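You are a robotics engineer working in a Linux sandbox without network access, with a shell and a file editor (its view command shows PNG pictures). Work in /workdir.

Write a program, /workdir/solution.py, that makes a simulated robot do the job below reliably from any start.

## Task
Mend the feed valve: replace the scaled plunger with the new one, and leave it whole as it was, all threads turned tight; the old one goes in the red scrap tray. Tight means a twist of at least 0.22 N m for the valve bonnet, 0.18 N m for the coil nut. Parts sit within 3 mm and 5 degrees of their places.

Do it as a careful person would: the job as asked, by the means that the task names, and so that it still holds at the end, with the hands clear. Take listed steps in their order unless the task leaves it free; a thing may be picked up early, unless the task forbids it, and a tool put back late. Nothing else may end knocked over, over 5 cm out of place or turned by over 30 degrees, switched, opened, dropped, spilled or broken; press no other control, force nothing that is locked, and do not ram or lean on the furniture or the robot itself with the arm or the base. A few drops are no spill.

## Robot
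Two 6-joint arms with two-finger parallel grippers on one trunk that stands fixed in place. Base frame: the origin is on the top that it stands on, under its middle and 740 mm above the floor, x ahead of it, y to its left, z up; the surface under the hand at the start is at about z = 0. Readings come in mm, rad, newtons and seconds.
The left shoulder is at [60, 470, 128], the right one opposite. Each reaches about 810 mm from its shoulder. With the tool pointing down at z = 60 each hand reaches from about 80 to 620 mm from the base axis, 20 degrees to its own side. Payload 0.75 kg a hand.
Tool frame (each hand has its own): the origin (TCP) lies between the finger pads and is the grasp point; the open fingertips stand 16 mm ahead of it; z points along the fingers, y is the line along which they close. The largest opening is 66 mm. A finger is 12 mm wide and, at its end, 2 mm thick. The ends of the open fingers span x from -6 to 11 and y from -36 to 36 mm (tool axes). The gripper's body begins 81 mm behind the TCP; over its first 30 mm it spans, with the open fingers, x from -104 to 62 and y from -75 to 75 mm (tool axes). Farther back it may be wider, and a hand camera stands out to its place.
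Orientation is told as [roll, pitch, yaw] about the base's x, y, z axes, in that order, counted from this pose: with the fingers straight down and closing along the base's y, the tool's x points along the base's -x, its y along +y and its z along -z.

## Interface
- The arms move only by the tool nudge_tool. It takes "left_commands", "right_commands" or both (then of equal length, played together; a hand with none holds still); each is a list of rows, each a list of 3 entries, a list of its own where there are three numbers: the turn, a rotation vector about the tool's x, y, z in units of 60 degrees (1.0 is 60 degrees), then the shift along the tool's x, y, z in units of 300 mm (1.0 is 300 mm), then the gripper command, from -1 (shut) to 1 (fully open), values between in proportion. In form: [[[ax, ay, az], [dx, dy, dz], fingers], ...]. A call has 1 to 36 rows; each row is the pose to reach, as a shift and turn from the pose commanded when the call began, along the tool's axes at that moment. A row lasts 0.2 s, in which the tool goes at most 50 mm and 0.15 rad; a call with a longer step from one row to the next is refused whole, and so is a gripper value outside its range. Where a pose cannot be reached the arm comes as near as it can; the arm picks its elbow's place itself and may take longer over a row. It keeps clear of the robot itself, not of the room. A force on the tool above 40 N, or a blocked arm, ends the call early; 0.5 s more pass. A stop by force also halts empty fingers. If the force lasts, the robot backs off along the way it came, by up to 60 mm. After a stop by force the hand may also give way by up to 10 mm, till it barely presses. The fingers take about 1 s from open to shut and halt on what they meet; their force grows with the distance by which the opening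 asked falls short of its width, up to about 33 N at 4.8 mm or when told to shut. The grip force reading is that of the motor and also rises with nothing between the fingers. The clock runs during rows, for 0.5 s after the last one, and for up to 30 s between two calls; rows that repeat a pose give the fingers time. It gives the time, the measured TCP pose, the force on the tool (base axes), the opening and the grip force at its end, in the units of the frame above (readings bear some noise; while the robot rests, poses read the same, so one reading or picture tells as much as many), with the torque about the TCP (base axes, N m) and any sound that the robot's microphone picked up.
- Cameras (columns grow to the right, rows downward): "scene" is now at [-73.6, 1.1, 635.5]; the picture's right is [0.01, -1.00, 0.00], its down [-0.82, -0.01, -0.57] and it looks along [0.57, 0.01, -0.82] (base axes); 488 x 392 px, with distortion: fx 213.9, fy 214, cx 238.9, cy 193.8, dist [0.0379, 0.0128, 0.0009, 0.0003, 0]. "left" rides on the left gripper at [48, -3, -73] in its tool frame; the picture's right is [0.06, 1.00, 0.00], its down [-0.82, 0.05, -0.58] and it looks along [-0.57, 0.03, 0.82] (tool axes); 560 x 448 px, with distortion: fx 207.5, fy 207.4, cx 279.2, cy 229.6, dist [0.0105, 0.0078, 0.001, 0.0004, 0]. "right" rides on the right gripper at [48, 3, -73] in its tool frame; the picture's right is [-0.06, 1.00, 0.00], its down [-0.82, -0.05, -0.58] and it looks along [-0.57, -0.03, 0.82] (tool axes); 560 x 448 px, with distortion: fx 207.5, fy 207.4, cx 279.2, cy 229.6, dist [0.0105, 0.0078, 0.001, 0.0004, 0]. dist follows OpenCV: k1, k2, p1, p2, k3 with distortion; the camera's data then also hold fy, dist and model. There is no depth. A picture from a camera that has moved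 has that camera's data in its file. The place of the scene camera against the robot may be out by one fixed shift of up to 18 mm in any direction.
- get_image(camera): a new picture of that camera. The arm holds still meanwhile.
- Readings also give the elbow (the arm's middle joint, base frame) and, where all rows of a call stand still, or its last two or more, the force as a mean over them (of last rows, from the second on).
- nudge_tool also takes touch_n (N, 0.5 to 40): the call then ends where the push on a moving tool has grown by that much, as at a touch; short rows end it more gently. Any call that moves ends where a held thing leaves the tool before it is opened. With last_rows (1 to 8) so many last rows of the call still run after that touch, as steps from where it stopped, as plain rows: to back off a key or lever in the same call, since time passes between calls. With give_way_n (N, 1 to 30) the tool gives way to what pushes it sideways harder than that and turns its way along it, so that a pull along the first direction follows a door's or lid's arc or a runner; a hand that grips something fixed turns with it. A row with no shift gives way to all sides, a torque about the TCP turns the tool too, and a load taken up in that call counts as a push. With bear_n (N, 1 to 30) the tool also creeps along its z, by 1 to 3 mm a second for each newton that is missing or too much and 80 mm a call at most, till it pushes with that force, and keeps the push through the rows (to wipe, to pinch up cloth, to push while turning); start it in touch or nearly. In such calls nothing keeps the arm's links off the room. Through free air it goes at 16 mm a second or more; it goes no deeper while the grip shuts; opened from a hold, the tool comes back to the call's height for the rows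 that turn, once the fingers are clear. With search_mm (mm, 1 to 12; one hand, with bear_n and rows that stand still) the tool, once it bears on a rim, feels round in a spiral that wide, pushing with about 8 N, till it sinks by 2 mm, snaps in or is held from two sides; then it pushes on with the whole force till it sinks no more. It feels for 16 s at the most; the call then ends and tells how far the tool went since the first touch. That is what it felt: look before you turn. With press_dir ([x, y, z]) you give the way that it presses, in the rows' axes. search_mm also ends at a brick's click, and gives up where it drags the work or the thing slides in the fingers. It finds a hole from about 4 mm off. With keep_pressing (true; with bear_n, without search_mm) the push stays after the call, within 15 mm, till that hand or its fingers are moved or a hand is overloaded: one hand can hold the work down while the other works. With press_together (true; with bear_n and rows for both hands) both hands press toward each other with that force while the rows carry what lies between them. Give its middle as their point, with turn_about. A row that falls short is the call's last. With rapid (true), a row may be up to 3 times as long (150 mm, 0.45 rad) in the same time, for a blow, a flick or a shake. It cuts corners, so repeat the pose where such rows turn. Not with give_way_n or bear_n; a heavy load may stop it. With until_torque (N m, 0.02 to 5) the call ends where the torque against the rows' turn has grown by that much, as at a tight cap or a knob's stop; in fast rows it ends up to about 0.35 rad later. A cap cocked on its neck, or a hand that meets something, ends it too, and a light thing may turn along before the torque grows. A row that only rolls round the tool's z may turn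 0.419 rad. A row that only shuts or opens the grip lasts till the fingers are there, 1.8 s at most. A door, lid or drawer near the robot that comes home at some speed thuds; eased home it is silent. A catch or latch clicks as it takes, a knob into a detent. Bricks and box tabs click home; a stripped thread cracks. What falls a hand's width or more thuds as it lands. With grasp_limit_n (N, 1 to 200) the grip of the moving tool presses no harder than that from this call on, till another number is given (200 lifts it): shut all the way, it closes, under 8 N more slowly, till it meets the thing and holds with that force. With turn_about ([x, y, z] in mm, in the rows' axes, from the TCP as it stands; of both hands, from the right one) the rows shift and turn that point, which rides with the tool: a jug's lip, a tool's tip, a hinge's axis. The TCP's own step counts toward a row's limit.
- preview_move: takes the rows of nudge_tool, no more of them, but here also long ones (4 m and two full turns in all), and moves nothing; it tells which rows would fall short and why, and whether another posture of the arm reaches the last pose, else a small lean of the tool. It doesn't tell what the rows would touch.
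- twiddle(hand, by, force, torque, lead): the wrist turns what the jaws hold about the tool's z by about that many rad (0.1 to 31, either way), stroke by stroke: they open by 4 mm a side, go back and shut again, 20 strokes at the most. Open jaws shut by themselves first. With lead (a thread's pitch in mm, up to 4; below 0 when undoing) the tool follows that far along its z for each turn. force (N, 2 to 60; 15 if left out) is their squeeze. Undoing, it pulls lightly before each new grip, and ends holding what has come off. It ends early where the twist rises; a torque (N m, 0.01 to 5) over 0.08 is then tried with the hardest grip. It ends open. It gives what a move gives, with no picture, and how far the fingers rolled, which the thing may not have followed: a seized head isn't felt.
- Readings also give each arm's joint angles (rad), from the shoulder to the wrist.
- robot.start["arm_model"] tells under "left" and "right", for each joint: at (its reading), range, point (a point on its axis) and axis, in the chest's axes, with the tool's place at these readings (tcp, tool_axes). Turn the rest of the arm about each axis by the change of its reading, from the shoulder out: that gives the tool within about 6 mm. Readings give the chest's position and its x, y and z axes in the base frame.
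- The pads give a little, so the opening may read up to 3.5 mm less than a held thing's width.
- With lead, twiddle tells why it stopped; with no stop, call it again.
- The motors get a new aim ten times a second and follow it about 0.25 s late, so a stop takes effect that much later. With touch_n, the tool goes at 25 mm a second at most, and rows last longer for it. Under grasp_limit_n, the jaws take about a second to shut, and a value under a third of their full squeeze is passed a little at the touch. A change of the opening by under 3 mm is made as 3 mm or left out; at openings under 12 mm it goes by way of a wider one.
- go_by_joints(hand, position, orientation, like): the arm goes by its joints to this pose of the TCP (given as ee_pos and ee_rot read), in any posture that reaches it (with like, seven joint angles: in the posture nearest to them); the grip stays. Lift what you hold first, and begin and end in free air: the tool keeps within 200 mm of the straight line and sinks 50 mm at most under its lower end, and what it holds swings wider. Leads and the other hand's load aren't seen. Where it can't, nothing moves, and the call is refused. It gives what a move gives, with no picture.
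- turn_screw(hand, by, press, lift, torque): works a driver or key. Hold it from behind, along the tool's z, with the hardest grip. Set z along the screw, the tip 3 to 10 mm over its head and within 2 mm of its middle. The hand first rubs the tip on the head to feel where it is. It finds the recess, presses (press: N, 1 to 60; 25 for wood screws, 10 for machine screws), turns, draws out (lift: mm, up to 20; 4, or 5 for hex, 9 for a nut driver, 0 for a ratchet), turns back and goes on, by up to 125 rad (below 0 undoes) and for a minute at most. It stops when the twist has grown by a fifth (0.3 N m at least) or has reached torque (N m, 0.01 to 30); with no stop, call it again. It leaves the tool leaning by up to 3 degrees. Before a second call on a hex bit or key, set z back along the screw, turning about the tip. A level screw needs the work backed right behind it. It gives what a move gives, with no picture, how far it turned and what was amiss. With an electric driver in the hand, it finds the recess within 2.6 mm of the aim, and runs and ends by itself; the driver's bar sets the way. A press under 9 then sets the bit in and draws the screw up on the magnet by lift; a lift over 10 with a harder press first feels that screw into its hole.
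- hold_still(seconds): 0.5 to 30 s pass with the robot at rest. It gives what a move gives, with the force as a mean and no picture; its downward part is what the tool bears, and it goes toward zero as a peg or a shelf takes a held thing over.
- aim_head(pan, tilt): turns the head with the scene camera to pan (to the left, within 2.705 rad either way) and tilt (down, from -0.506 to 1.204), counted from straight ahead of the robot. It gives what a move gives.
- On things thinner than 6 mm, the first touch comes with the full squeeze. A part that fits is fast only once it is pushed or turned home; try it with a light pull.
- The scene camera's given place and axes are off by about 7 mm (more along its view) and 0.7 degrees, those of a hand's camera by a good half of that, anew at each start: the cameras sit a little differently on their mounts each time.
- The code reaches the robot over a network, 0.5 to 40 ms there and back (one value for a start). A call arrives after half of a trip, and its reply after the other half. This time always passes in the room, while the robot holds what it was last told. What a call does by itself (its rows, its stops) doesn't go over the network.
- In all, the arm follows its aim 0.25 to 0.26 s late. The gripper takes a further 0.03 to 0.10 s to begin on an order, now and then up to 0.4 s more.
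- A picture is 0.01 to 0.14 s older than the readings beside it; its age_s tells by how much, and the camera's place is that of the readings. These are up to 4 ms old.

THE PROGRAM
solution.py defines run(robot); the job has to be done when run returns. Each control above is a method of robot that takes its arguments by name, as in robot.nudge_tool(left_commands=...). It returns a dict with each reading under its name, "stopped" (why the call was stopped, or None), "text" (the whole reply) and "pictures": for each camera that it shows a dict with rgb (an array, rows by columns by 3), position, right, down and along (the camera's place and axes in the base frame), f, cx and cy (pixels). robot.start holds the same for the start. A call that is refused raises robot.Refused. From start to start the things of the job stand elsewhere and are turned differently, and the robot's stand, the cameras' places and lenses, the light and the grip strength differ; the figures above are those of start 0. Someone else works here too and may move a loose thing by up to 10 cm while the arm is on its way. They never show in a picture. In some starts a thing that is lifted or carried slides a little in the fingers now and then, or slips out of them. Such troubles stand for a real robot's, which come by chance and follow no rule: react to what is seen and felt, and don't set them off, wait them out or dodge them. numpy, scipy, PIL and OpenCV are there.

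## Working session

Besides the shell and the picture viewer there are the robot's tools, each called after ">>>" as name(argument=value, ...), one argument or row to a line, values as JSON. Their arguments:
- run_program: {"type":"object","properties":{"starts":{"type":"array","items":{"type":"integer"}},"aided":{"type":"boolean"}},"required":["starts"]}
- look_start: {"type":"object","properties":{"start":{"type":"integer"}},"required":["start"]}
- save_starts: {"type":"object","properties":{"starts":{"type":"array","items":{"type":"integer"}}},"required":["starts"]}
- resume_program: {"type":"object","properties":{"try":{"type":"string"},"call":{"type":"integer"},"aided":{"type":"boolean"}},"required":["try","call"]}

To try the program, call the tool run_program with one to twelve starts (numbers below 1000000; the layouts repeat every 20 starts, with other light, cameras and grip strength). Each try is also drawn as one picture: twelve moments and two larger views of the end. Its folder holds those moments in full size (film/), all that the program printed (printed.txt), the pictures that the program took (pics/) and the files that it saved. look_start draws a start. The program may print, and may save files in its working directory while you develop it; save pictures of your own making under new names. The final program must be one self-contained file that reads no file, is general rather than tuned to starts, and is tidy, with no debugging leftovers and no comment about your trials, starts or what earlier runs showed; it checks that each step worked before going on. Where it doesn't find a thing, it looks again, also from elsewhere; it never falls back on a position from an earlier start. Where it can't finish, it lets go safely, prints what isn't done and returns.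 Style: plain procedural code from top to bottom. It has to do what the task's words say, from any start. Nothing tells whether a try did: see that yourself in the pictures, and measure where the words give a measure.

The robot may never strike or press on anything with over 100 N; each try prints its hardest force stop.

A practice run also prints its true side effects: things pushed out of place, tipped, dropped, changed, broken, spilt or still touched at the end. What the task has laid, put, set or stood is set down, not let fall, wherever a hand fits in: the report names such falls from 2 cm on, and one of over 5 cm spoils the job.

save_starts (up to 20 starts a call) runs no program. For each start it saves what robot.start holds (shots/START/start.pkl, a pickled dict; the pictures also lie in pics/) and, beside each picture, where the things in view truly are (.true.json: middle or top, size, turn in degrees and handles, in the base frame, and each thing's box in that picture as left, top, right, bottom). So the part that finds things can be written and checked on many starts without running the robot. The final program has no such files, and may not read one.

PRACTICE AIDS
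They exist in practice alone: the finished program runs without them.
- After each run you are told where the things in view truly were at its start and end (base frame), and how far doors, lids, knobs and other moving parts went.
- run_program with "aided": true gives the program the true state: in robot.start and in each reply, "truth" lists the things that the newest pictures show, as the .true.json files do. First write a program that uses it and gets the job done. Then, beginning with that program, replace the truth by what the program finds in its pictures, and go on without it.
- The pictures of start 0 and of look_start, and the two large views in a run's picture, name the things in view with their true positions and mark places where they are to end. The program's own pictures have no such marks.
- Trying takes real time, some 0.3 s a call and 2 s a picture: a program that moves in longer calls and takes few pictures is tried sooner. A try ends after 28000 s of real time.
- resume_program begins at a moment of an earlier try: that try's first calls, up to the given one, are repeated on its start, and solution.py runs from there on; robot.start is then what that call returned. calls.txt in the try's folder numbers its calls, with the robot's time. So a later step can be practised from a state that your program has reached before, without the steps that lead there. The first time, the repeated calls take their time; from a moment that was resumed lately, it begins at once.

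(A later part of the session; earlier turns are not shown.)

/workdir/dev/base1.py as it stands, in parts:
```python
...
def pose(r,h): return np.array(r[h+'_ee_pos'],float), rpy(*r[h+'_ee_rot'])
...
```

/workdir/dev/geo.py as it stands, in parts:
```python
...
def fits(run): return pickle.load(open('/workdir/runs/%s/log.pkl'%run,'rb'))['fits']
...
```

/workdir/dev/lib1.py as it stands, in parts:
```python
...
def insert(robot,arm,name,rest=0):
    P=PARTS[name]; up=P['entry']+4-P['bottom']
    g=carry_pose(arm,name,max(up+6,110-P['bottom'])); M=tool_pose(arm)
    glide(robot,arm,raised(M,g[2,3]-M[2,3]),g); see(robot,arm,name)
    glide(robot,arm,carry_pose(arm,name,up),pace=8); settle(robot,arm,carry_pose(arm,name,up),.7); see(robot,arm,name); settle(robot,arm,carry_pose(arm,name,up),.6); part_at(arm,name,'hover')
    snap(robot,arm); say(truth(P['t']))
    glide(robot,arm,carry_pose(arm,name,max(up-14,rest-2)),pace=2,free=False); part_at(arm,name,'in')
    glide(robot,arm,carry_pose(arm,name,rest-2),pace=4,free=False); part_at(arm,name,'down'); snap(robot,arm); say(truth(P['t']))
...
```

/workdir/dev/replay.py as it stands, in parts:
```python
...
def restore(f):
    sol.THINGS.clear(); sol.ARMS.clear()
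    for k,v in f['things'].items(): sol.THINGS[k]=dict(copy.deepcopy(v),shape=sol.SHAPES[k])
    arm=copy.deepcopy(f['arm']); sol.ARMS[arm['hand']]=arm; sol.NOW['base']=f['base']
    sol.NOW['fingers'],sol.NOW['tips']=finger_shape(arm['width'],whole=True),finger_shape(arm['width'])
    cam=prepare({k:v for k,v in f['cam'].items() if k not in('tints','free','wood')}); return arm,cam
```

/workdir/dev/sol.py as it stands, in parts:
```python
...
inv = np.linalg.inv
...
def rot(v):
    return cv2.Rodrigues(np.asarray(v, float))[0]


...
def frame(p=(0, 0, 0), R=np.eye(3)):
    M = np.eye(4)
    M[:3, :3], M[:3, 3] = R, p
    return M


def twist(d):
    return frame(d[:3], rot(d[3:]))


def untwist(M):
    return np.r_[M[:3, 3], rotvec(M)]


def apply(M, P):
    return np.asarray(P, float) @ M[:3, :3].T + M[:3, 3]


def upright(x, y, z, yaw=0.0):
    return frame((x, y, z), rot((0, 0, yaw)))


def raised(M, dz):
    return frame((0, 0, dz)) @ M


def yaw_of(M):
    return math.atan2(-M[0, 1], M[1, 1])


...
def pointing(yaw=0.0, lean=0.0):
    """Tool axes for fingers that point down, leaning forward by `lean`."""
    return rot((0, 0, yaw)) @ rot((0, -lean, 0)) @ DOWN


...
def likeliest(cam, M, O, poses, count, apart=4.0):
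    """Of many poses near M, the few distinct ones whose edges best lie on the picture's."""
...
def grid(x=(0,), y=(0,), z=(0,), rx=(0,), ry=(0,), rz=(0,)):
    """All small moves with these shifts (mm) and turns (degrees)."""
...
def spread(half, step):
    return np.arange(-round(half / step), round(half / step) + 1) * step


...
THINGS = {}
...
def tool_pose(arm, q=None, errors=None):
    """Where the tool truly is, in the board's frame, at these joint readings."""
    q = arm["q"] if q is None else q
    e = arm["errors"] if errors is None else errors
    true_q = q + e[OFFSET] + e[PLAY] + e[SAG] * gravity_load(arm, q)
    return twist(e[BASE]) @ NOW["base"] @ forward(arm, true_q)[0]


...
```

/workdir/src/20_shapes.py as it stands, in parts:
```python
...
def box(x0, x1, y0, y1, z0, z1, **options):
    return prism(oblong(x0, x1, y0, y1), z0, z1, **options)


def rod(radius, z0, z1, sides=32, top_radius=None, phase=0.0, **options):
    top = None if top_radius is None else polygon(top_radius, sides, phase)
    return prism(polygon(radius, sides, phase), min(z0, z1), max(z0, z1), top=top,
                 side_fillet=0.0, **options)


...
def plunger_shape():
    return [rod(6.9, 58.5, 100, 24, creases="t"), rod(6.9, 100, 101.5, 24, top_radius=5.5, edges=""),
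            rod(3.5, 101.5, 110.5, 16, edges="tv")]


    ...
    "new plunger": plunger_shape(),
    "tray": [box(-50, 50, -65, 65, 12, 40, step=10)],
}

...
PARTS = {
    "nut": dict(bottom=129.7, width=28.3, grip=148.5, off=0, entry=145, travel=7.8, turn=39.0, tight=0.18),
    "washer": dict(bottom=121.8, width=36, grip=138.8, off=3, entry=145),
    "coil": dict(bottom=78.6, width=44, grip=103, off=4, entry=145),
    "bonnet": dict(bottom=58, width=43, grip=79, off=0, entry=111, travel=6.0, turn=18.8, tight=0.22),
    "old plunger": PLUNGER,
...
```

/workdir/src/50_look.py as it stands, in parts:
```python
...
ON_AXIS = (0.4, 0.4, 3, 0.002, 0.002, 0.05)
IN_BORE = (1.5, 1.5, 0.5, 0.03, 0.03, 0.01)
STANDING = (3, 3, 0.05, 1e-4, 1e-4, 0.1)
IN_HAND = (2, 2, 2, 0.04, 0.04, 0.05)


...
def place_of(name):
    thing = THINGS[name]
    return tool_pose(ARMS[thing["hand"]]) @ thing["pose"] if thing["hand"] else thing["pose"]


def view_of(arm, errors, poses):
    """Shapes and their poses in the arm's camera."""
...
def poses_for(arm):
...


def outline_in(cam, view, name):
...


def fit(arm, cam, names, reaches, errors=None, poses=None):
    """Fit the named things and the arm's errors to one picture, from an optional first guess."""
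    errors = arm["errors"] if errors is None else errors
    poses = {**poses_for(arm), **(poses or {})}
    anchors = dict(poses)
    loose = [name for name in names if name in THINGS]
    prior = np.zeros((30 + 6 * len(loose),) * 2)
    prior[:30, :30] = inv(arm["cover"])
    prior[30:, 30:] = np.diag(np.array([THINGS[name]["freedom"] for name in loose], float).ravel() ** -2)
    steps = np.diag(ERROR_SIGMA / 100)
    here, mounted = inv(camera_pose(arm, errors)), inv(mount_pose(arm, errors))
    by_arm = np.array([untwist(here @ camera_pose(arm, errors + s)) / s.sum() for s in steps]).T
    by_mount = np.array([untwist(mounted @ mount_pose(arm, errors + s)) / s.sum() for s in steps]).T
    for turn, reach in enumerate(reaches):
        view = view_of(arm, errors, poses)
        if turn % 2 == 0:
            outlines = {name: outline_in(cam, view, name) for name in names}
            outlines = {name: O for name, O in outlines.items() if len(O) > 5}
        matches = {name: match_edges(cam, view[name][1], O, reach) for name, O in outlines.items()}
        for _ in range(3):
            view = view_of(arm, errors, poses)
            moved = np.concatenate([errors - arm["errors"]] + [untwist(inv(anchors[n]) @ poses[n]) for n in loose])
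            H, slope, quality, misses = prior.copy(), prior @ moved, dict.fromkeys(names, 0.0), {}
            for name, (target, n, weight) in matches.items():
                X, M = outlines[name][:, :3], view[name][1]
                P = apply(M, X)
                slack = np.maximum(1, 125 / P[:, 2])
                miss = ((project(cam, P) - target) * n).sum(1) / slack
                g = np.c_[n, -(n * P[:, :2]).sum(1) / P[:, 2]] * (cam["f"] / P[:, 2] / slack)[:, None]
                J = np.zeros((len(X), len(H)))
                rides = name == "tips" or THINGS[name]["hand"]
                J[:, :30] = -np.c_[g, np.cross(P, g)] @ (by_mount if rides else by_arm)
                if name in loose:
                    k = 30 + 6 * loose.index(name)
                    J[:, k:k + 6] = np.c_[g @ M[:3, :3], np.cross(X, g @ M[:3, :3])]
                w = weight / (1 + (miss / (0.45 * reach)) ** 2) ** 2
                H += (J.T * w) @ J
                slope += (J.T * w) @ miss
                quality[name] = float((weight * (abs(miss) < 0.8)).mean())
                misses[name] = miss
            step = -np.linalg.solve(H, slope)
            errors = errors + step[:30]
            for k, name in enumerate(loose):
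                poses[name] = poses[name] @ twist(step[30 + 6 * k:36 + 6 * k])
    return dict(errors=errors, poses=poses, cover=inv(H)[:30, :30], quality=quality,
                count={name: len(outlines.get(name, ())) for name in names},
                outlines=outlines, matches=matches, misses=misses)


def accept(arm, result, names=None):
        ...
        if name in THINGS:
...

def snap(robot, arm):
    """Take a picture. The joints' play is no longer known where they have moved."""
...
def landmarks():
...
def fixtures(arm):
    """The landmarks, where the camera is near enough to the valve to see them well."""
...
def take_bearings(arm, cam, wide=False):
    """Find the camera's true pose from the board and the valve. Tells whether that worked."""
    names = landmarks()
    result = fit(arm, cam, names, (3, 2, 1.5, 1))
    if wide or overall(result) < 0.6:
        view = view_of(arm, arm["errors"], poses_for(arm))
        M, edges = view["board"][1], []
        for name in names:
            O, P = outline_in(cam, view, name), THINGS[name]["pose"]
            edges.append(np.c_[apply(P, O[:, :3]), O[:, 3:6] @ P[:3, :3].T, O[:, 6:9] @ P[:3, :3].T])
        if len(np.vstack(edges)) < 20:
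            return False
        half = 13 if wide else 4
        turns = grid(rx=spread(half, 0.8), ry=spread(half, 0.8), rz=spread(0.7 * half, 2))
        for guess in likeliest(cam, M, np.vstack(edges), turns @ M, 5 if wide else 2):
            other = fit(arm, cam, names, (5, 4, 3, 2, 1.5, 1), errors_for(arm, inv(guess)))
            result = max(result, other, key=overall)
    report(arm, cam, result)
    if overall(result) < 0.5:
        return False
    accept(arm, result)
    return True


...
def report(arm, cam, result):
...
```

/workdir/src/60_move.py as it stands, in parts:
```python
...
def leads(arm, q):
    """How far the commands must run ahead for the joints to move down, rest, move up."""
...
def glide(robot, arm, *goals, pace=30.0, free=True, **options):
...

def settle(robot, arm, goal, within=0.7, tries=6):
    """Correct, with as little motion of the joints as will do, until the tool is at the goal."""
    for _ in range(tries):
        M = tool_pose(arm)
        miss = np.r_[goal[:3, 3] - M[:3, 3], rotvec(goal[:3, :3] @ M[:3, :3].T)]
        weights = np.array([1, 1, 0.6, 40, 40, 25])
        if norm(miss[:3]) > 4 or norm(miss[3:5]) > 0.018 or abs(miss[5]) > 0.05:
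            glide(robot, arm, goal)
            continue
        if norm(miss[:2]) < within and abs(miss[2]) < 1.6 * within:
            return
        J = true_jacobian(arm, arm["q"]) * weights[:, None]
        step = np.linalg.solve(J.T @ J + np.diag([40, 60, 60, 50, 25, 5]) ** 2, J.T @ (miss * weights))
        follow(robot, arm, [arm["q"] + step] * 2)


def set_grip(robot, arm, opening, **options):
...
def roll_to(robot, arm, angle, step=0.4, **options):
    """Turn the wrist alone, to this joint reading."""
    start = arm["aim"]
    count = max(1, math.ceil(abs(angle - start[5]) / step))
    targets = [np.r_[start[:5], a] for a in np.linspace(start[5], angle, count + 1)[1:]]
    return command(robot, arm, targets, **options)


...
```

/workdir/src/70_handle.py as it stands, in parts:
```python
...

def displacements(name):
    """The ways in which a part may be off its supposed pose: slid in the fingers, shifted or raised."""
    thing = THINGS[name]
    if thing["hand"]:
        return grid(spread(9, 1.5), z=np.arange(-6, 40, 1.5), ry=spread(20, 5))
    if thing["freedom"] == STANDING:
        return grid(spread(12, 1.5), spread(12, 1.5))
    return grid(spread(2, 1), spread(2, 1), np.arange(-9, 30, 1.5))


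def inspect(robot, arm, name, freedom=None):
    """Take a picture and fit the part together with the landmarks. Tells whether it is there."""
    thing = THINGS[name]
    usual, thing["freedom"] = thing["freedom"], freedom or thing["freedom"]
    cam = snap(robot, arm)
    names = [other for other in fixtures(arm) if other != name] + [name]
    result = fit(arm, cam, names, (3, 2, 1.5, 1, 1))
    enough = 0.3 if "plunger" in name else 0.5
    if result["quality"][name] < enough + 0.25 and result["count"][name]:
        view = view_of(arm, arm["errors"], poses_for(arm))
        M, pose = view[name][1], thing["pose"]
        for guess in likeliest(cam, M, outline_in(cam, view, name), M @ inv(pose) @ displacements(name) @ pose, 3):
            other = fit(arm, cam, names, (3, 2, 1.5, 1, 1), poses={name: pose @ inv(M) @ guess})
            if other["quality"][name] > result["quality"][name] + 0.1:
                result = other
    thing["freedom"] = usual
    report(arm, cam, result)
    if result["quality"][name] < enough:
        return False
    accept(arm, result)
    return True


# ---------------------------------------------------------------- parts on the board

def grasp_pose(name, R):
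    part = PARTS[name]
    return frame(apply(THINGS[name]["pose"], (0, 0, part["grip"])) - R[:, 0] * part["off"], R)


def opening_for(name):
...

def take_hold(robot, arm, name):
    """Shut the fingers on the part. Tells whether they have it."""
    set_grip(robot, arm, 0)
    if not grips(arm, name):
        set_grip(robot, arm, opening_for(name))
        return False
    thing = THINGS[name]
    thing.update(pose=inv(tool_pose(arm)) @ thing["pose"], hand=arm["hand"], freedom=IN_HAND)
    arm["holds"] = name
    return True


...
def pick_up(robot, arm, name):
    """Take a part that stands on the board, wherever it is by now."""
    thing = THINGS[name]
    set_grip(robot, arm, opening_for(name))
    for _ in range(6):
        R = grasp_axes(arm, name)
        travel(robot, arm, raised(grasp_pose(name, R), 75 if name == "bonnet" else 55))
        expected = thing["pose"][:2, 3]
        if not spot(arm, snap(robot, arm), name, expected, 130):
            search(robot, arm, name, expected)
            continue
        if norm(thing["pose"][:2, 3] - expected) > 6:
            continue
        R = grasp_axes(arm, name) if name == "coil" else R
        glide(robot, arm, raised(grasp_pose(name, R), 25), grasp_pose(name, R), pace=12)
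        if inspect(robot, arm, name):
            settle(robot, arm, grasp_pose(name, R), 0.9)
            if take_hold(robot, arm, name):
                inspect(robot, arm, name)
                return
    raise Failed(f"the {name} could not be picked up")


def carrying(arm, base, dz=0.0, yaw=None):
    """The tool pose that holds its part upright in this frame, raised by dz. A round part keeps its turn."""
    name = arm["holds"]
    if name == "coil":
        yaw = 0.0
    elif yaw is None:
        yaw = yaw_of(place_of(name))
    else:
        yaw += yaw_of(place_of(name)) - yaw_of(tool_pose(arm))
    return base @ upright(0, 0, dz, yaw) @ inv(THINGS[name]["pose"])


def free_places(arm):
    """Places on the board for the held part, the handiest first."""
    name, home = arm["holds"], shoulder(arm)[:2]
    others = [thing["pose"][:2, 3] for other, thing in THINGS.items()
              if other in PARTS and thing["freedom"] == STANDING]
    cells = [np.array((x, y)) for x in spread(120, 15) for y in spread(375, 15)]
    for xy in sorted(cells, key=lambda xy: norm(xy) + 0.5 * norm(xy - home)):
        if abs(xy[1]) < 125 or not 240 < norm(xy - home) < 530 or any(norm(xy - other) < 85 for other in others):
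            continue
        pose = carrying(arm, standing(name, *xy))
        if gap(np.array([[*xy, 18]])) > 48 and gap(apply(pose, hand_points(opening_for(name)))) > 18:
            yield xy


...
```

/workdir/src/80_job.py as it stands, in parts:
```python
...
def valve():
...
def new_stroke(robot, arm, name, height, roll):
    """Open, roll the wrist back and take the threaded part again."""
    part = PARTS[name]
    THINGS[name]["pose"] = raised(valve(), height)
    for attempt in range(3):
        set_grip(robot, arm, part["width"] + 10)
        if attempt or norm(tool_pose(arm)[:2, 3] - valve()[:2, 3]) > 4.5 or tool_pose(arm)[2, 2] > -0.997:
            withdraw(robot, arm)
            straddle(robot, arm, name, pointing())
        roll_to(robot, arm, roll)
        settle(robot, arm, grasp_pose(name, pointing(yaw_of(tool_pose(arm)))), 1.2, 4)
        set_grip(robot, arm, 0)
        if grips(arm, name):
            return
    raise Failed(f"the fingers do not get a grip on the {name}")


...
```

```bash
cd /workdir && python3 - <<'E'
p='src/20_shapes.py'; s=open(p).read()
s=s.replace('"nut": dict(bottom=129.7, width=28.3, grip=148.5,','"nut": dict(bottom=129.7, width=28.3, grip=149.5,')
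s=s.replace('''rod(6.9, 100, 101.5, 24, top_radius=5.5, edges=""),''','''rod(6.9, 100, 101.5, 24, top_radius=5.5, edges="t", creases="t"),''')
s=s.replace('''    "tray": [box(-50, 50, -65, 65, 12, 40, step=10)],
''','''    "tray": [box(-50, 50, -65, 65, 12, 16, edges="")]
            + [box(b * 47, b * 50, -65, 65, 16, 40, edges="") for b in (-1, 1)]
            + [box(-50, 50, b * 62, b * 65, 16, 40, edges="") for b in (-1, 1)],
''')
open(p,'w').write(s)

p='src/50_look.py'; s=open(p).read()
s=s.replace('''IN_BORE = (1.5, 1.5, 0.5, 0.03, 0.03, 0.01)
''','''IN_BORE = (0.4, 0.4, 0.3, 0.02, 0.02, 0.01)
''')
s=s.replace('''IN_HAND = (2, 2, 2, 0.04, 0.04, 0.05)
''','''JUST_TAKEN = (1, 0.5, 0.7, 0.005, 0.01, 0.02)
IN_HAND = (0.3, 0.3, 2, 0.003, 0.008, 0.01)
''')
s=s.replace('''def fit(arm, cam''','''def pivot_of(name):
    """The point that a thing tips about: between the fingers, or at its foot."""
    return frame((0, 0, PARTS[name]["grip" if THINGS[name]["hand"] else "bottom"] if name in PARTS else 0))


def fit(arm, cam''')
s=s.replace('''    anchors = dict(poses)
    loose = [name for name in names if name in THINGS]
''','''    loose = [name for name in names if name in THINGS]
    pivots = {name: pivot_of(name) for name in loose}
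    anchors = {name: inv(poses[name] @ pivots[name]) for name in loose}
''')
s=s.replace('''            moved = np.concatenate([errors - arm["errors"]] + [untwist(inv(anchors[n]) @ poses[n]) for n in loose])
''','''            moved = np.concatenate([errors - arm["errors"]]
                                   + [untwist(anchors[name] @ poses[name] @ pivots[name]) for name in loose])
''')
s=s.replace('''np.cross(X, g @ M[:3, :3])]''','''np.cross(X - pivots[name][:3, 3], g @ M[:3, :3])]''')
s=s.replace('''poses[name] = poses[name] @ twist(step[30 + 6 * k:36 + 6 * k])''','''poses[name] = poses[name] @ pivots[name] @ twist(step[30 + 6 * k:36 + 6 * k]) @ inv(pivots[name])''')
open(p,'w').write(s)

p='src/70_handle.py'; s=open(p).read()
a=s.index('def displacements'); b=s.index('# ---------------------------------------------------------------- parts on the board')
s=s[:a]+'''def displacements(name):
    """The ways in which a part may be off its supposed pose: slid down in the fingers, shifted or raised."""
    thing = THINGS[name]
    if thing["hand"]:
        return grid(spread(1, 1), z=np.arange(-40, 6, 0.7))
    if thing["freedom"] == STANDING:
        return grid(spread(12, 1.5), spread(12, 1.5))
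    return grid(spread(1, 1), spread(1, 1), np.arange(-9, 30, 1.0))


def support(result, name):
    return result["quality"][name] * result["count"][name]


def examine(arm, cam, name, freedom=None):
    """Fit the part together with the landmarks. Tells whether it is there."""
    thing = THINGS[name]
    usual, thing["freedom"] = thing["freedom"], freedom or thing["freedom"]
    names = [other for other in fixtures(arm) if other != name] + [name]
    result = fit(arm, cam, names, (3, 2, 1.5, 1, 1))
    if result["quality"][name] < 0.8 and result["count"][name]:
        view = view_of(arm, result["errors"], poses_for(arm))
        M = view[name][1]
        for guess in likeliest(cam, M, outline_in(cam, view, name), M @ displacements(name), 3):
            other = fit(arm, cam, names, (2, 1.5, 1, 1), result["errors"], {name: thing["pose"] @ inv(M) @ guess})
            if (support(other, name) > 1.2 * support(result, name) + 3
                    and other["quality"][name] > result["quality"][name] + 0.12):
                result = other
    thing["freedom"] = usual
    report(arm, cam, result)
    if result["quality"][name] < (0.3 if "plunger" in name else 0.5):
        return False
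    accept(arm, result)
    return True


def inspect(robot, arm, name, freedom=None):
    return examine(arm, snap(robot, arm), name, freedom)


'''+s[b:]
s=s.replace('''    thing = THINGS[name]
    thing.update(pose=inv(tool_pose(arm)) @ thing["pose"], hand=arm["hand"], freedom=IN_HAND)
    arm["holds"] = name
    return True
''','''    pose = squared(name, inv(tool_pose(arm)) @ THINGS[name]["pose"])
    THINGS[name].update(pose=pose, hand=arm["hand"], freedom=IN_HAND)
    arm["holds"] = name
    inspect(robot, arm, name, JUST_TAKEN)
    return True
''')
s=s.replace('''def take_hold(robot''','''def squared(name, pose):
    """A part's pose in the tool frame once the pads have centred it and laid it flat against them."""
    grip = frame((0, 0, PARTS[name]["grip"]))
    x, _, z = (pose @ grip)[:3, 3]
    return frame((x, 0, z), rot((0, math.atan2(pose[0, 2], pose[2, 2]), 0))) @ inv(grip)


def take_hold(robot''')
s=s.replace('''            if take_hold(robot, arm, name):
                inspect(robot, arm, name)
                return
''','''            if take_hold(robot, arm, name):
                return
''')
a=s.index('def carrying'); b=s.index('def free_places')
s=s[:a]+'''def carrying(arm, base, dz=0.0, yaw=None):
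    """The tool pose that holds its part upright in this frame, raised by dz. A round part keeps its turn."""
    name = arm["holds"]
    if yaw is None:
        yaw = 0.0 if name == "coil" else yaw_of(place_of(name))
    return base @ upright(0, 0, dz, yaw) @ inv(THINGS[name]["pose"])


'''+s[b:]
open(p,'w').write(s)

p='src/80_job.py'; s=open(p).read()
s=s.replace('''        return False
    inspect(robot, arm, name)
    glide(robot, arm, carrying(arm, valve(), start + 12)''','''        return False
    glide(robot, arm, carrying(arm, valve(), start + 12)''')
s=s.replace('set_grip(robot, arm, part["width"] + 10)','set_grip(robot, arm, part["width"] + 14)')
s=s.replace('pointing(yaw_of(tool_pose(arm)))), 1.2, 4)','pointing(yaw_of(tool_pose(arm)))), 1.2)')
open(p,'w').write(s)

p='src/60_move.py'; s=open(p).read()
s=s.replace('def settle(robot, arm, goal, within=0.7, tries=6):','def settle(robot, arm, goal, within):').replace('for _ in range(tries):','for _ in range(12):')
s=s.replace('''    """Turn the wrist alone, to this joint reading."""
    start = arm["aim"]
    count = max(1, math.ceil(abs(angle - start[5]) / step))
    targets = [np.r_[start[:5], a] for a in np.linspace(start[5], angle, count + 1)[1:]]
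''','''    """Turn the wrist to this joint reading, with the other joints at rest."""
    rest, start = arm["q"] + leads(arm, arm["q"])[1], arm["aim"][5]
    count = max(1, math.ceil(abs(angle - start) / step))
    targets = [np.r_[rest[:5], a] for a in np.linspace(start, angle, count + 1)[1:]]
''')
open(p,'w').write(s)
E
./mk.sh dev/full.py
cat > dev/t_inhand.py <<'E'
import sys,glob; sys.path.insert(0,'/workdir/dev')
from replay import *
which=sys.argv[1]
for run in sorted(sum([glob.glob('/workdir/runs/%s*'%a) for a in sys.argv[2:]],[])):
    run=run.split('/')[-1]; pose=None; out=[]; last=None
    for f in fits(run):
        name=f['arm']['holds']
        if name!=last: pose=None; last=name
        if not name or which not in name or name not in f['quality']: continue
        arm,cam=restore(f); th=sol.THINGS[name]; th['freedom']=sol.IN_HAND
        first=pose is None
        if first:
            th['pose']=squared(name,th['pose']); p0=apply(th['pose'],(0,0,PARTS[name]['grip'])); out.append('\n  %s %s:'%(name[:3],p0[[0,2]].round(1)))
        else: th['pose']=pose
        res=[]; sol.report=lambda a,c,r:res.append(r)
        ok=examine(arm,cam,name,JUST_TAKEN if first else None); pose=th['pose']
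        d=apply(pose,(0,0,PARTS[name]['grip']))-p0
        out.append('%.1f,%.1f(%.0f%s)'%(d[0],d[2],100*res[-1]['quality'][name],'' if ok else '!'))
        if len(out)>14: break
    print(run,' '.join(out))
E
python3 dev/t_inhand.py plunger 026 027
```

```text
026_start1 
  old [2.7 0.5]: 0.2,0.1(47) 0.2,0.1(41) -1.7,-4.4(62) 
  new [4.2 0.3]: -0.0,0.0(48) -0.1,-0.1(59) -0.1,-0.1(56) -0.1,0.1(70)
026_start18 
026_start2 
  old [3.5 0. ]: 0.1,0.1(44) 0.1,0.0(50) -1.2,-1.2(63) 
  new [ 3.2 -0.9]: 0.1,-0.1(55) 0.1,-0.1(71) 0.1,-0.1(73) 0.1,0.1(85)
026_start4 
  old [4.4 1.1]: -0.5,-0.2(55) -0.6,-1.1(54) -0.7,-1.4(59) 
  new [ 4.4 -0.5]: -0.2,0.1(56) -0.2,-0.0(68) -0.2,-0.0(68) -0.3,-0.3(80)
026_start7 
  old [ 3.  -0.8]: -0.0,-0.1(64) -0.1,-0.2(61) -0.0,0.1(57) 
  new [5.5 1.3]: -0.2,-0.1(50) -0.2,-0.5(74) -0.2,-0.4(68) -0.1,-0.4(83)
026_start8 
  old [ 2.9 -0.7]: 0.1,0.0(53) 0.1,-0.0(56) 0.1,-0.0(54) 
  new [4.3 0.5]: -0.4,-0.3(72) -0.4,-0.4(79) -0.4,-0.4(81) -0.4,-0.4(95)
027_start10 
  old [ 3.5 -0.2]: -0.5,-3.0(62) -0.6,-3.4(65) -0.6,-3.4(61) 
  new [3.9 0.5]: -0.2,-0.2(65) -0.2,-0.2(75) -0.2,-0.3(72) -0.2,-0.1(72) -0.2,-0.1(88)
027_start11 
  old [ 1.8 -0.5]: -1.5,-1.1(71) -1.5,-1.2(61) -1.6,-1.3(63) 
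  new [3.7 0.4]: 0.0,0.1(59) 0.0,-0.2(75)
027_start18 
  old [ 5.  -0.2]: 0.4,-2.6(52) 0.4,-2.5(50) 0.4,-2.7(40) 
  new [ 1.9 -0.1]: -0.3,-0.1(50) -0.9,-1.3(70) -0.9,-1.3(63) -0.9,-1.4(70) 0.4,1.1(80)
027_start3 
  old [ 3.4 -0.1]: -0.1,-0.0(46) -0.1,-0.1(46) -0.1,0.0(48) 
  new [4.2 0.2]: 0.0,-0.1(53) 0.0,-0.3(67) 0.0,-0.4(71) 0.1,-0.6(68) 0.1,-0.8(76)
027_start4 
  old [4.4 0.2]: -0.3,-0.2(48) -0.3,-1.3(50) -0.4,-1.9(46) 
  new [ 2.1 -1.4]: 0.3,-0.1(52) 0.3,-0.1(74) 0.3,-0.1(72) 0.3,-0.1(77) 0.4,-0.0(83)
027_start5 
  old [ 4.  -0.4]: 0.0,0.0(50) 0.0,0.0(55) -1.3,-1.2(65) 
  new [3.9 0.8]: -0.2,-0.1(52) -0.2,-0.2(69)
027_start6 
  old [ 1.6 -4.1]: 0.5,0.0(53) 0.5,0.1(51) -0.7,-5.1(68) 
  new [ 3.3 -0.5]: 0.7,0.1(45) 0.6,0.0(62) 0.6,0.0(65) 0.7,-0.0(65) 0.7,-0.1(71) 0.7,-0.2(74) 0.7,-0.3(71) 0.7,-0.3(70) 0.7,-0.4(66) 0.8,-0.3(72)
027_start9 
  old [ 2.7 -0.2]: -0.1,-0.1(48) -0.1,-0.1(48) -1.4,-1.5(64) 
  new [ 3.9 -0.4]: -0.8,-0.3(62) -0.8,-0.6(72) -0.8,-0.5(74) -0.8,-0.4(79) -0.8,-0.5(86)
```

```bash
cd /workdir && ls && wc -l src/*.py dev/*.py && cat mk.sh && cat src/10_math.py src/20_shapes.py
```

```text
__pycache__
dev
mk.sh
pics
runs
shots
solution.py
src
start0
    62 src/10_math.py
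   145 src/20_shapes.py
   147 src/30_vision.py
   117 src/40_arm.py
   201 src/50_look.py
   135 src/55_find.py
   186 src/60_move.py
   241 src/70_handle.py
   298 src/80_job.py
    33 dev/ba.py
    21 dev/base0.py
    52 dev/base1.py
    12 dev/calls.py
    26 dev/exp1.py
    24 dev/exp2.py
    12 dev/exp3.py
    25 dev/full.py
    40 dev/geo.py
    43 dev/geo0.py
    38 dev/hook.py
    12 dev/joints.py
   128 dev/lib1.py
    20 dev/mont.py
     9 dev/replay.py
    24 dev/show.py
    14 dev/slides.py
  1532 dev/sol.py
    16 dev/t_all.py
    25 dev/t_ba.py
    15 dev/t_ba2.py
    13 dev/t_fit.py
    29 dev/t_fk.py
    15 dev/t_hold.py
    23 dev/t_hyst.py
    20 dev/t_inhand.py
    24 dev/t_kin.py
    35 dev/t_kin2.py
    21 dev/t_tip.py
   159 dev/vis0.py
    13 dev/zoom.py
  4005 total
#!/bin/bash
cd /workdir; if [ -n "$1" ]; then cat src/*.py dev/hook.py "$@" > solution.py; else cat src/*.py > solution.py; fi; python3 -m py_compile solution.py; cat src/*.py > dev/sol.py
import math

import cv2
import numpy as np
from scipy.spatial.transform import Rotation

inv = np.linalg.inv
norm = np.linalg.norm


# ---------------------------------------------------------------- frames

def rot(v):
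    return cv2.Rodrigues(np.asarray(v, float))[0]


def rotvec(R):
    return Rotation.from_matrix(R[:3, :3]).as_rotvec()


def frame(p=(0, 0, 0), R=np.eye(3)):
    M = np.eye(4)
    M[:3, :3], M[:3, 3] = R, p
    return M


def twist(d):
    return frame(d[:3], rot(d[3:]))


def untwist(M):
    return np.r_[M[:3, 3], rotvec(M)]


def apply(M, P):
    return np.asarray(P, float) @ M[:3, :3].T + M[:3, 3]


def upright(x, y, z, yaw=0.0):
    return frame((x, y, z), rot((0, 0, yaw)))


def raised(M, dz):
    return frame((0, 0, dz)) @ M


def yaw_of(M):
    return math.atan2(-M[0, 1], M[1, 1])


def wrap(a):
    return (a + math.pi) % (2 * math.pi) - math.pi


DOWN = np.diag([-1.0, 1.0, -1.0])


def pointing(yaw=0.0, lean=0.0):
    """Tool axes for fingers that point down, leaning forward by `lean`."""
    return rot((0, 0, yaw)) @ rot((0, -lean, 0)) @ DOWN


# ---------------------------------------------------------------- shapes
# A shape is a list of convex solids. Each solid keeps its faces (to hide what
# lies behind it) and points along its edges (to be matched with a picture).
# Edge letters: t = top rim, b = bottom rim, v = sides.

def prism(foot, z0, z1, top=None, at=np.eye(4), edges="tbv", creases="", fillet=0.0,
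          side_fillet=None, step=2.0, counts=None, name=""):
    n = len(foot)
    lo = np.c_[foot, np.full(n, z0)]
    hi = np.c_[foot if top is None else top, np.full(n, z1)]
    side = np.cross(np.roll(lo, -1, 0) - lo, hi - lo)
    side /= norm(side, axis=1)[:, None]
    normals = np.vstack([side, (0, 0, -1), (0, 0, 1)])
    offsets = np.r_[(side * lo).sum(1), -z0, z1]
    side_fillet = fillet if side_fillet is None else side_fillet
    rows, made = [], []
    for i in range(n):
        j = (i + 1) % n
        for kind, a, b, other, radius in (("t", hi[i], hi[j], normals[-1], fillet),
                                          ("b", lo[i], lo[j], normals[-2], fillet),
                                          ("v", lo[i], hi[i], side[i - 1], side_fillet)):
            if kind not in edges:
                continue
            length = norm(b - a)
            count = counts[len(made)] if counts else max(1, round(length / step))
            made.append(count)
            span = 1 - min(0.5, 2 * (max(fillet, side_fillet) + 0.8) / length) if n < 9 else 1
            core = (a + b) / 2 - (side[i] + other) / (1 + side[i] @ other) * radius
            for u in ((np.arange(count) + 0.5) / count - 0.5) * span:
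                rows.append(np.r_[core + u * (b - a), (b - a) / length, side[i], other,
                                  radius, kind in creases, "tbv".index(kind)])
    E = np.array(rows).reshape(-1, 15)
    E[:, :3] = apply(at, E[:, :3])
    for c in (3, 6, 9):
        E[:, c:c + 3] = E[:, c:c + 3] @ at[:3, :3].T
    normals = normals @ at[:3, :3].T
    return dict(nrm=normals, off=offsets + normals @ at[:3, 3], E=E, cnt=made, name=name)


def oblong(x0, x1, y0, y1):
    (x0, x1), (y0, y1) = sorted((x0, x1)), sorted((y0, y1))
    return np.array([(x0, y0), (x1, y0), (x1, y1), (x0, y1)], float)


def polygon(radius, sides, phase=0.0):
    a = np.arange(sides) * 2 * math.pi / sides + phase
    return np.c_[np.cos(a), np.sin(a)] * radius


def box(x0, x1, y0, y1, z0, z1, **options):
    return prism(oblong(x0, x1, y0, y1), z0, z1, **options)


def rod(radius, z0, z1, sides=32, top_radius=None, phase=0.0, **options):
    top = None if top_radius is None else polygon(top_radius, sides, phase)
    return prism(polygon(radius, sides, phase), min(z0, z1), max(z0, z1), top=top,
                 side_fillet=0.0, **options)


def board_shape():
    solids = [box(-170, 170, -420, 420, 0, 12, edges="t", step=10, fillet=2.2, name="board")]
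    for a in (-1, 1):
        for b in (-1, 1):
            solids += [box(a * 7.7, a * 50, b * 50.5, b * 64.8, 12, 20.5, edges="t", step=4, name="cleat"),
                       box(a * 35.7, a * 50, b * 23, b * 50.5, 12, 20.5, edges="t", step=4, name="cleat2"),
                       rod(3.5, 19.5, 22.5, 12, at=frame((a * 42.8, b * 57.7, 0)), edges="t", creases="t", name="screw")]
    return solids + [rod(14.9, 12, 26.8, at=frame((-30, -170, 0)), edges="")]


def body_shape():
    ports = frame((0, 0, 37.4), rot((-math.pi / 2, 0, 0)))
    solids = [box(-34.9, 34.9, -49.8, 49.8, 12, 15.4, edges="t", step=4, name="plate"),
              box(-20, 20, -23.8, 23.8, 15.4, 53.6, step=3, fillet=5.3, name="block"),
              box(-20.1, -19, -15.3, 15.3, 28.7, 42, creases="tbv", step=3, name="flow"),
              rod(20.5, 53, 58, edges=""), rod(14.8, 58, 73.5, edges="tv", creases="t"), hole(9.0, 73.5)]
    for b in (-1, 1):
        solids += [rod(15.7, b * 36.4, b * 53.9, 6, phase=math.pi / 6, at=ports, creases="v", name="hex"),
                   rod(9.1, b * 53.9, b * 61.8, 24, at=ports, name="cap"),
                   rod(12.2, b * 23.8, b * 36.4, 24, at=ports, edges="v", name="neck")]
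    return solids


def finger_shape(opening, whole=False):
    """The two fingertips in the tool frame, or the whole fingers with a margin."""
    z, k, m = (-62, 2.6, 1.2) if whole else (-14, 1.0, 0.0)
    solids = []
    for b in (-1, 1):
        y = opening / 2
        tip = oblong(-1 - m, 8.6 + m, b * (y - m / 2), b * (y + 2.5 + m))
        root = oblong(-1 - 5.1 * k - m, 8.6 + 6.7 * k + m, b * (y - m / 2), b * (y + 2.5 + 10.6 * k + 3 * m))
        solids.append(prism(root, z, 16 + m, top=tip, edges="" if whole else "tv", step=1.5, name="tip"))
    return solids


def hole(radius, z):
    return rod(radius, z - 0.1, z + 0.1, 20, edges="t", creases="t")


def plunger_shape():
    return [rod(6.9, 58.5, 100, 24, creases="t"), rod(6.9, 100, 101.5, 24, top_radius=5.5, edges="t", creases="t"),
            rod(3.5, 101.5, 110.5, 16, edges="tv")]


# Each part's frame is that of the board when the part is in its place.
SHAPES = {
    "board": board_shape(),
    "body": body_shape(),
    "bonnet": [rod(21.2, 58, 78.8, 48, edges="tv"), rod(9.95, 78.8, 118, edges="v", step=3),
               rod(9.95, 118, 120.6, top_radius=8, edges="t"), rod(3.9, 120.6, 143.7, 20, edges="tv", creases="t")],
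    "coil": [box(-22.1, 22.1, -21.9, 21.9, 78.6, 121.8, fillet=0.5, side_fillet=4.6),
             box(-22.2, -21, -15.4, 15.4, 88.2, 111.5, creases="tbv", step=3)],
    "washer": [rod(17.95, 121.8, 129.4, 48, fillet=0.5)],
    "nut": [rod(14.15, 133.4, 143.5, 40, fillet=0.5), hole(4.1, 143.5)],
    "old plunger": plunger_shape(),
    "new plunger": plunger_shape(),
    "tray": [box(-50, 50, -65, 65, 12, 16, edges="")]
            + [box(b * 47, b * 50, -65, 65, 16, 40, edges="") for b in (-1, 1)]
            + [box(-50, 50, b * 62, b * 65, 16, 40, edges="") for b in (-1, 1)],
}

# bottom: its lowest point; grip: the height of the TCP that holds it; off: how far its axis then
# lies along the tool's x; entry: the top of what it goes onto or into. Threaded parts have the
# travel (mm) and turn (rad) of their thread, and the twist that counts as tight (N m).
PLUNGER = dict(bottom=58.5, width=14, grip=99, off=4, entry=74)
PARTS = {
    "nut": dict(bottom=129.7, width=28.3, grip=149.5, off=0, entry=145, travel=7.8, turn=39.0, tight=0.18),
    "washer": dict(bottom=121.8, width=36, grip=138.8, off=3, entry=145),
    "coil": dict(bottom=78.6, width=44, grip=103, off=4, entry=145),
    "bonnet": dict(bottom=58, width=43, grip=79, off=0, entry=111, travel=6.0, turn=18.8, tight=0.22),
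    "old plunger": PLUNGER,
    "new plunger": PLUNGER,
}
# Rings that tell a standing part: colour, height, inner and outer radius, weight.
PLUNGER_MARKS = [("steel", 102, 0, 6, 1), ("steel", 102, 10, 15, -1), ("brass", 70, 0, 25, -2)]
MARKS = {
    "nut": [("brass", 143.5, 6, 12.5, 1), ("brass", 143.5, 17, 22, -1)],
    "washer": [("green", 129.4, 7, 16, 1), ("green", 129.4, 20, 25, -1)],
    "coil": [("black", 121.8, 12, 20, 1), ("black", 121.8, 33, 38, -1)],
    "bonnet": [("brass", 78.8, 13, 19.5, 0.7), ("steel", 120.6, 0, 8, 0.5), ("brass", 78.8, 27, 32, -0.7)],
    "old plunger": PLUNGER_MARKS,
    "new plunger": PLUNGER_MARKS,
}
BOARD_TOP, TRAY_FLOOR = 12.0, 16.0
```

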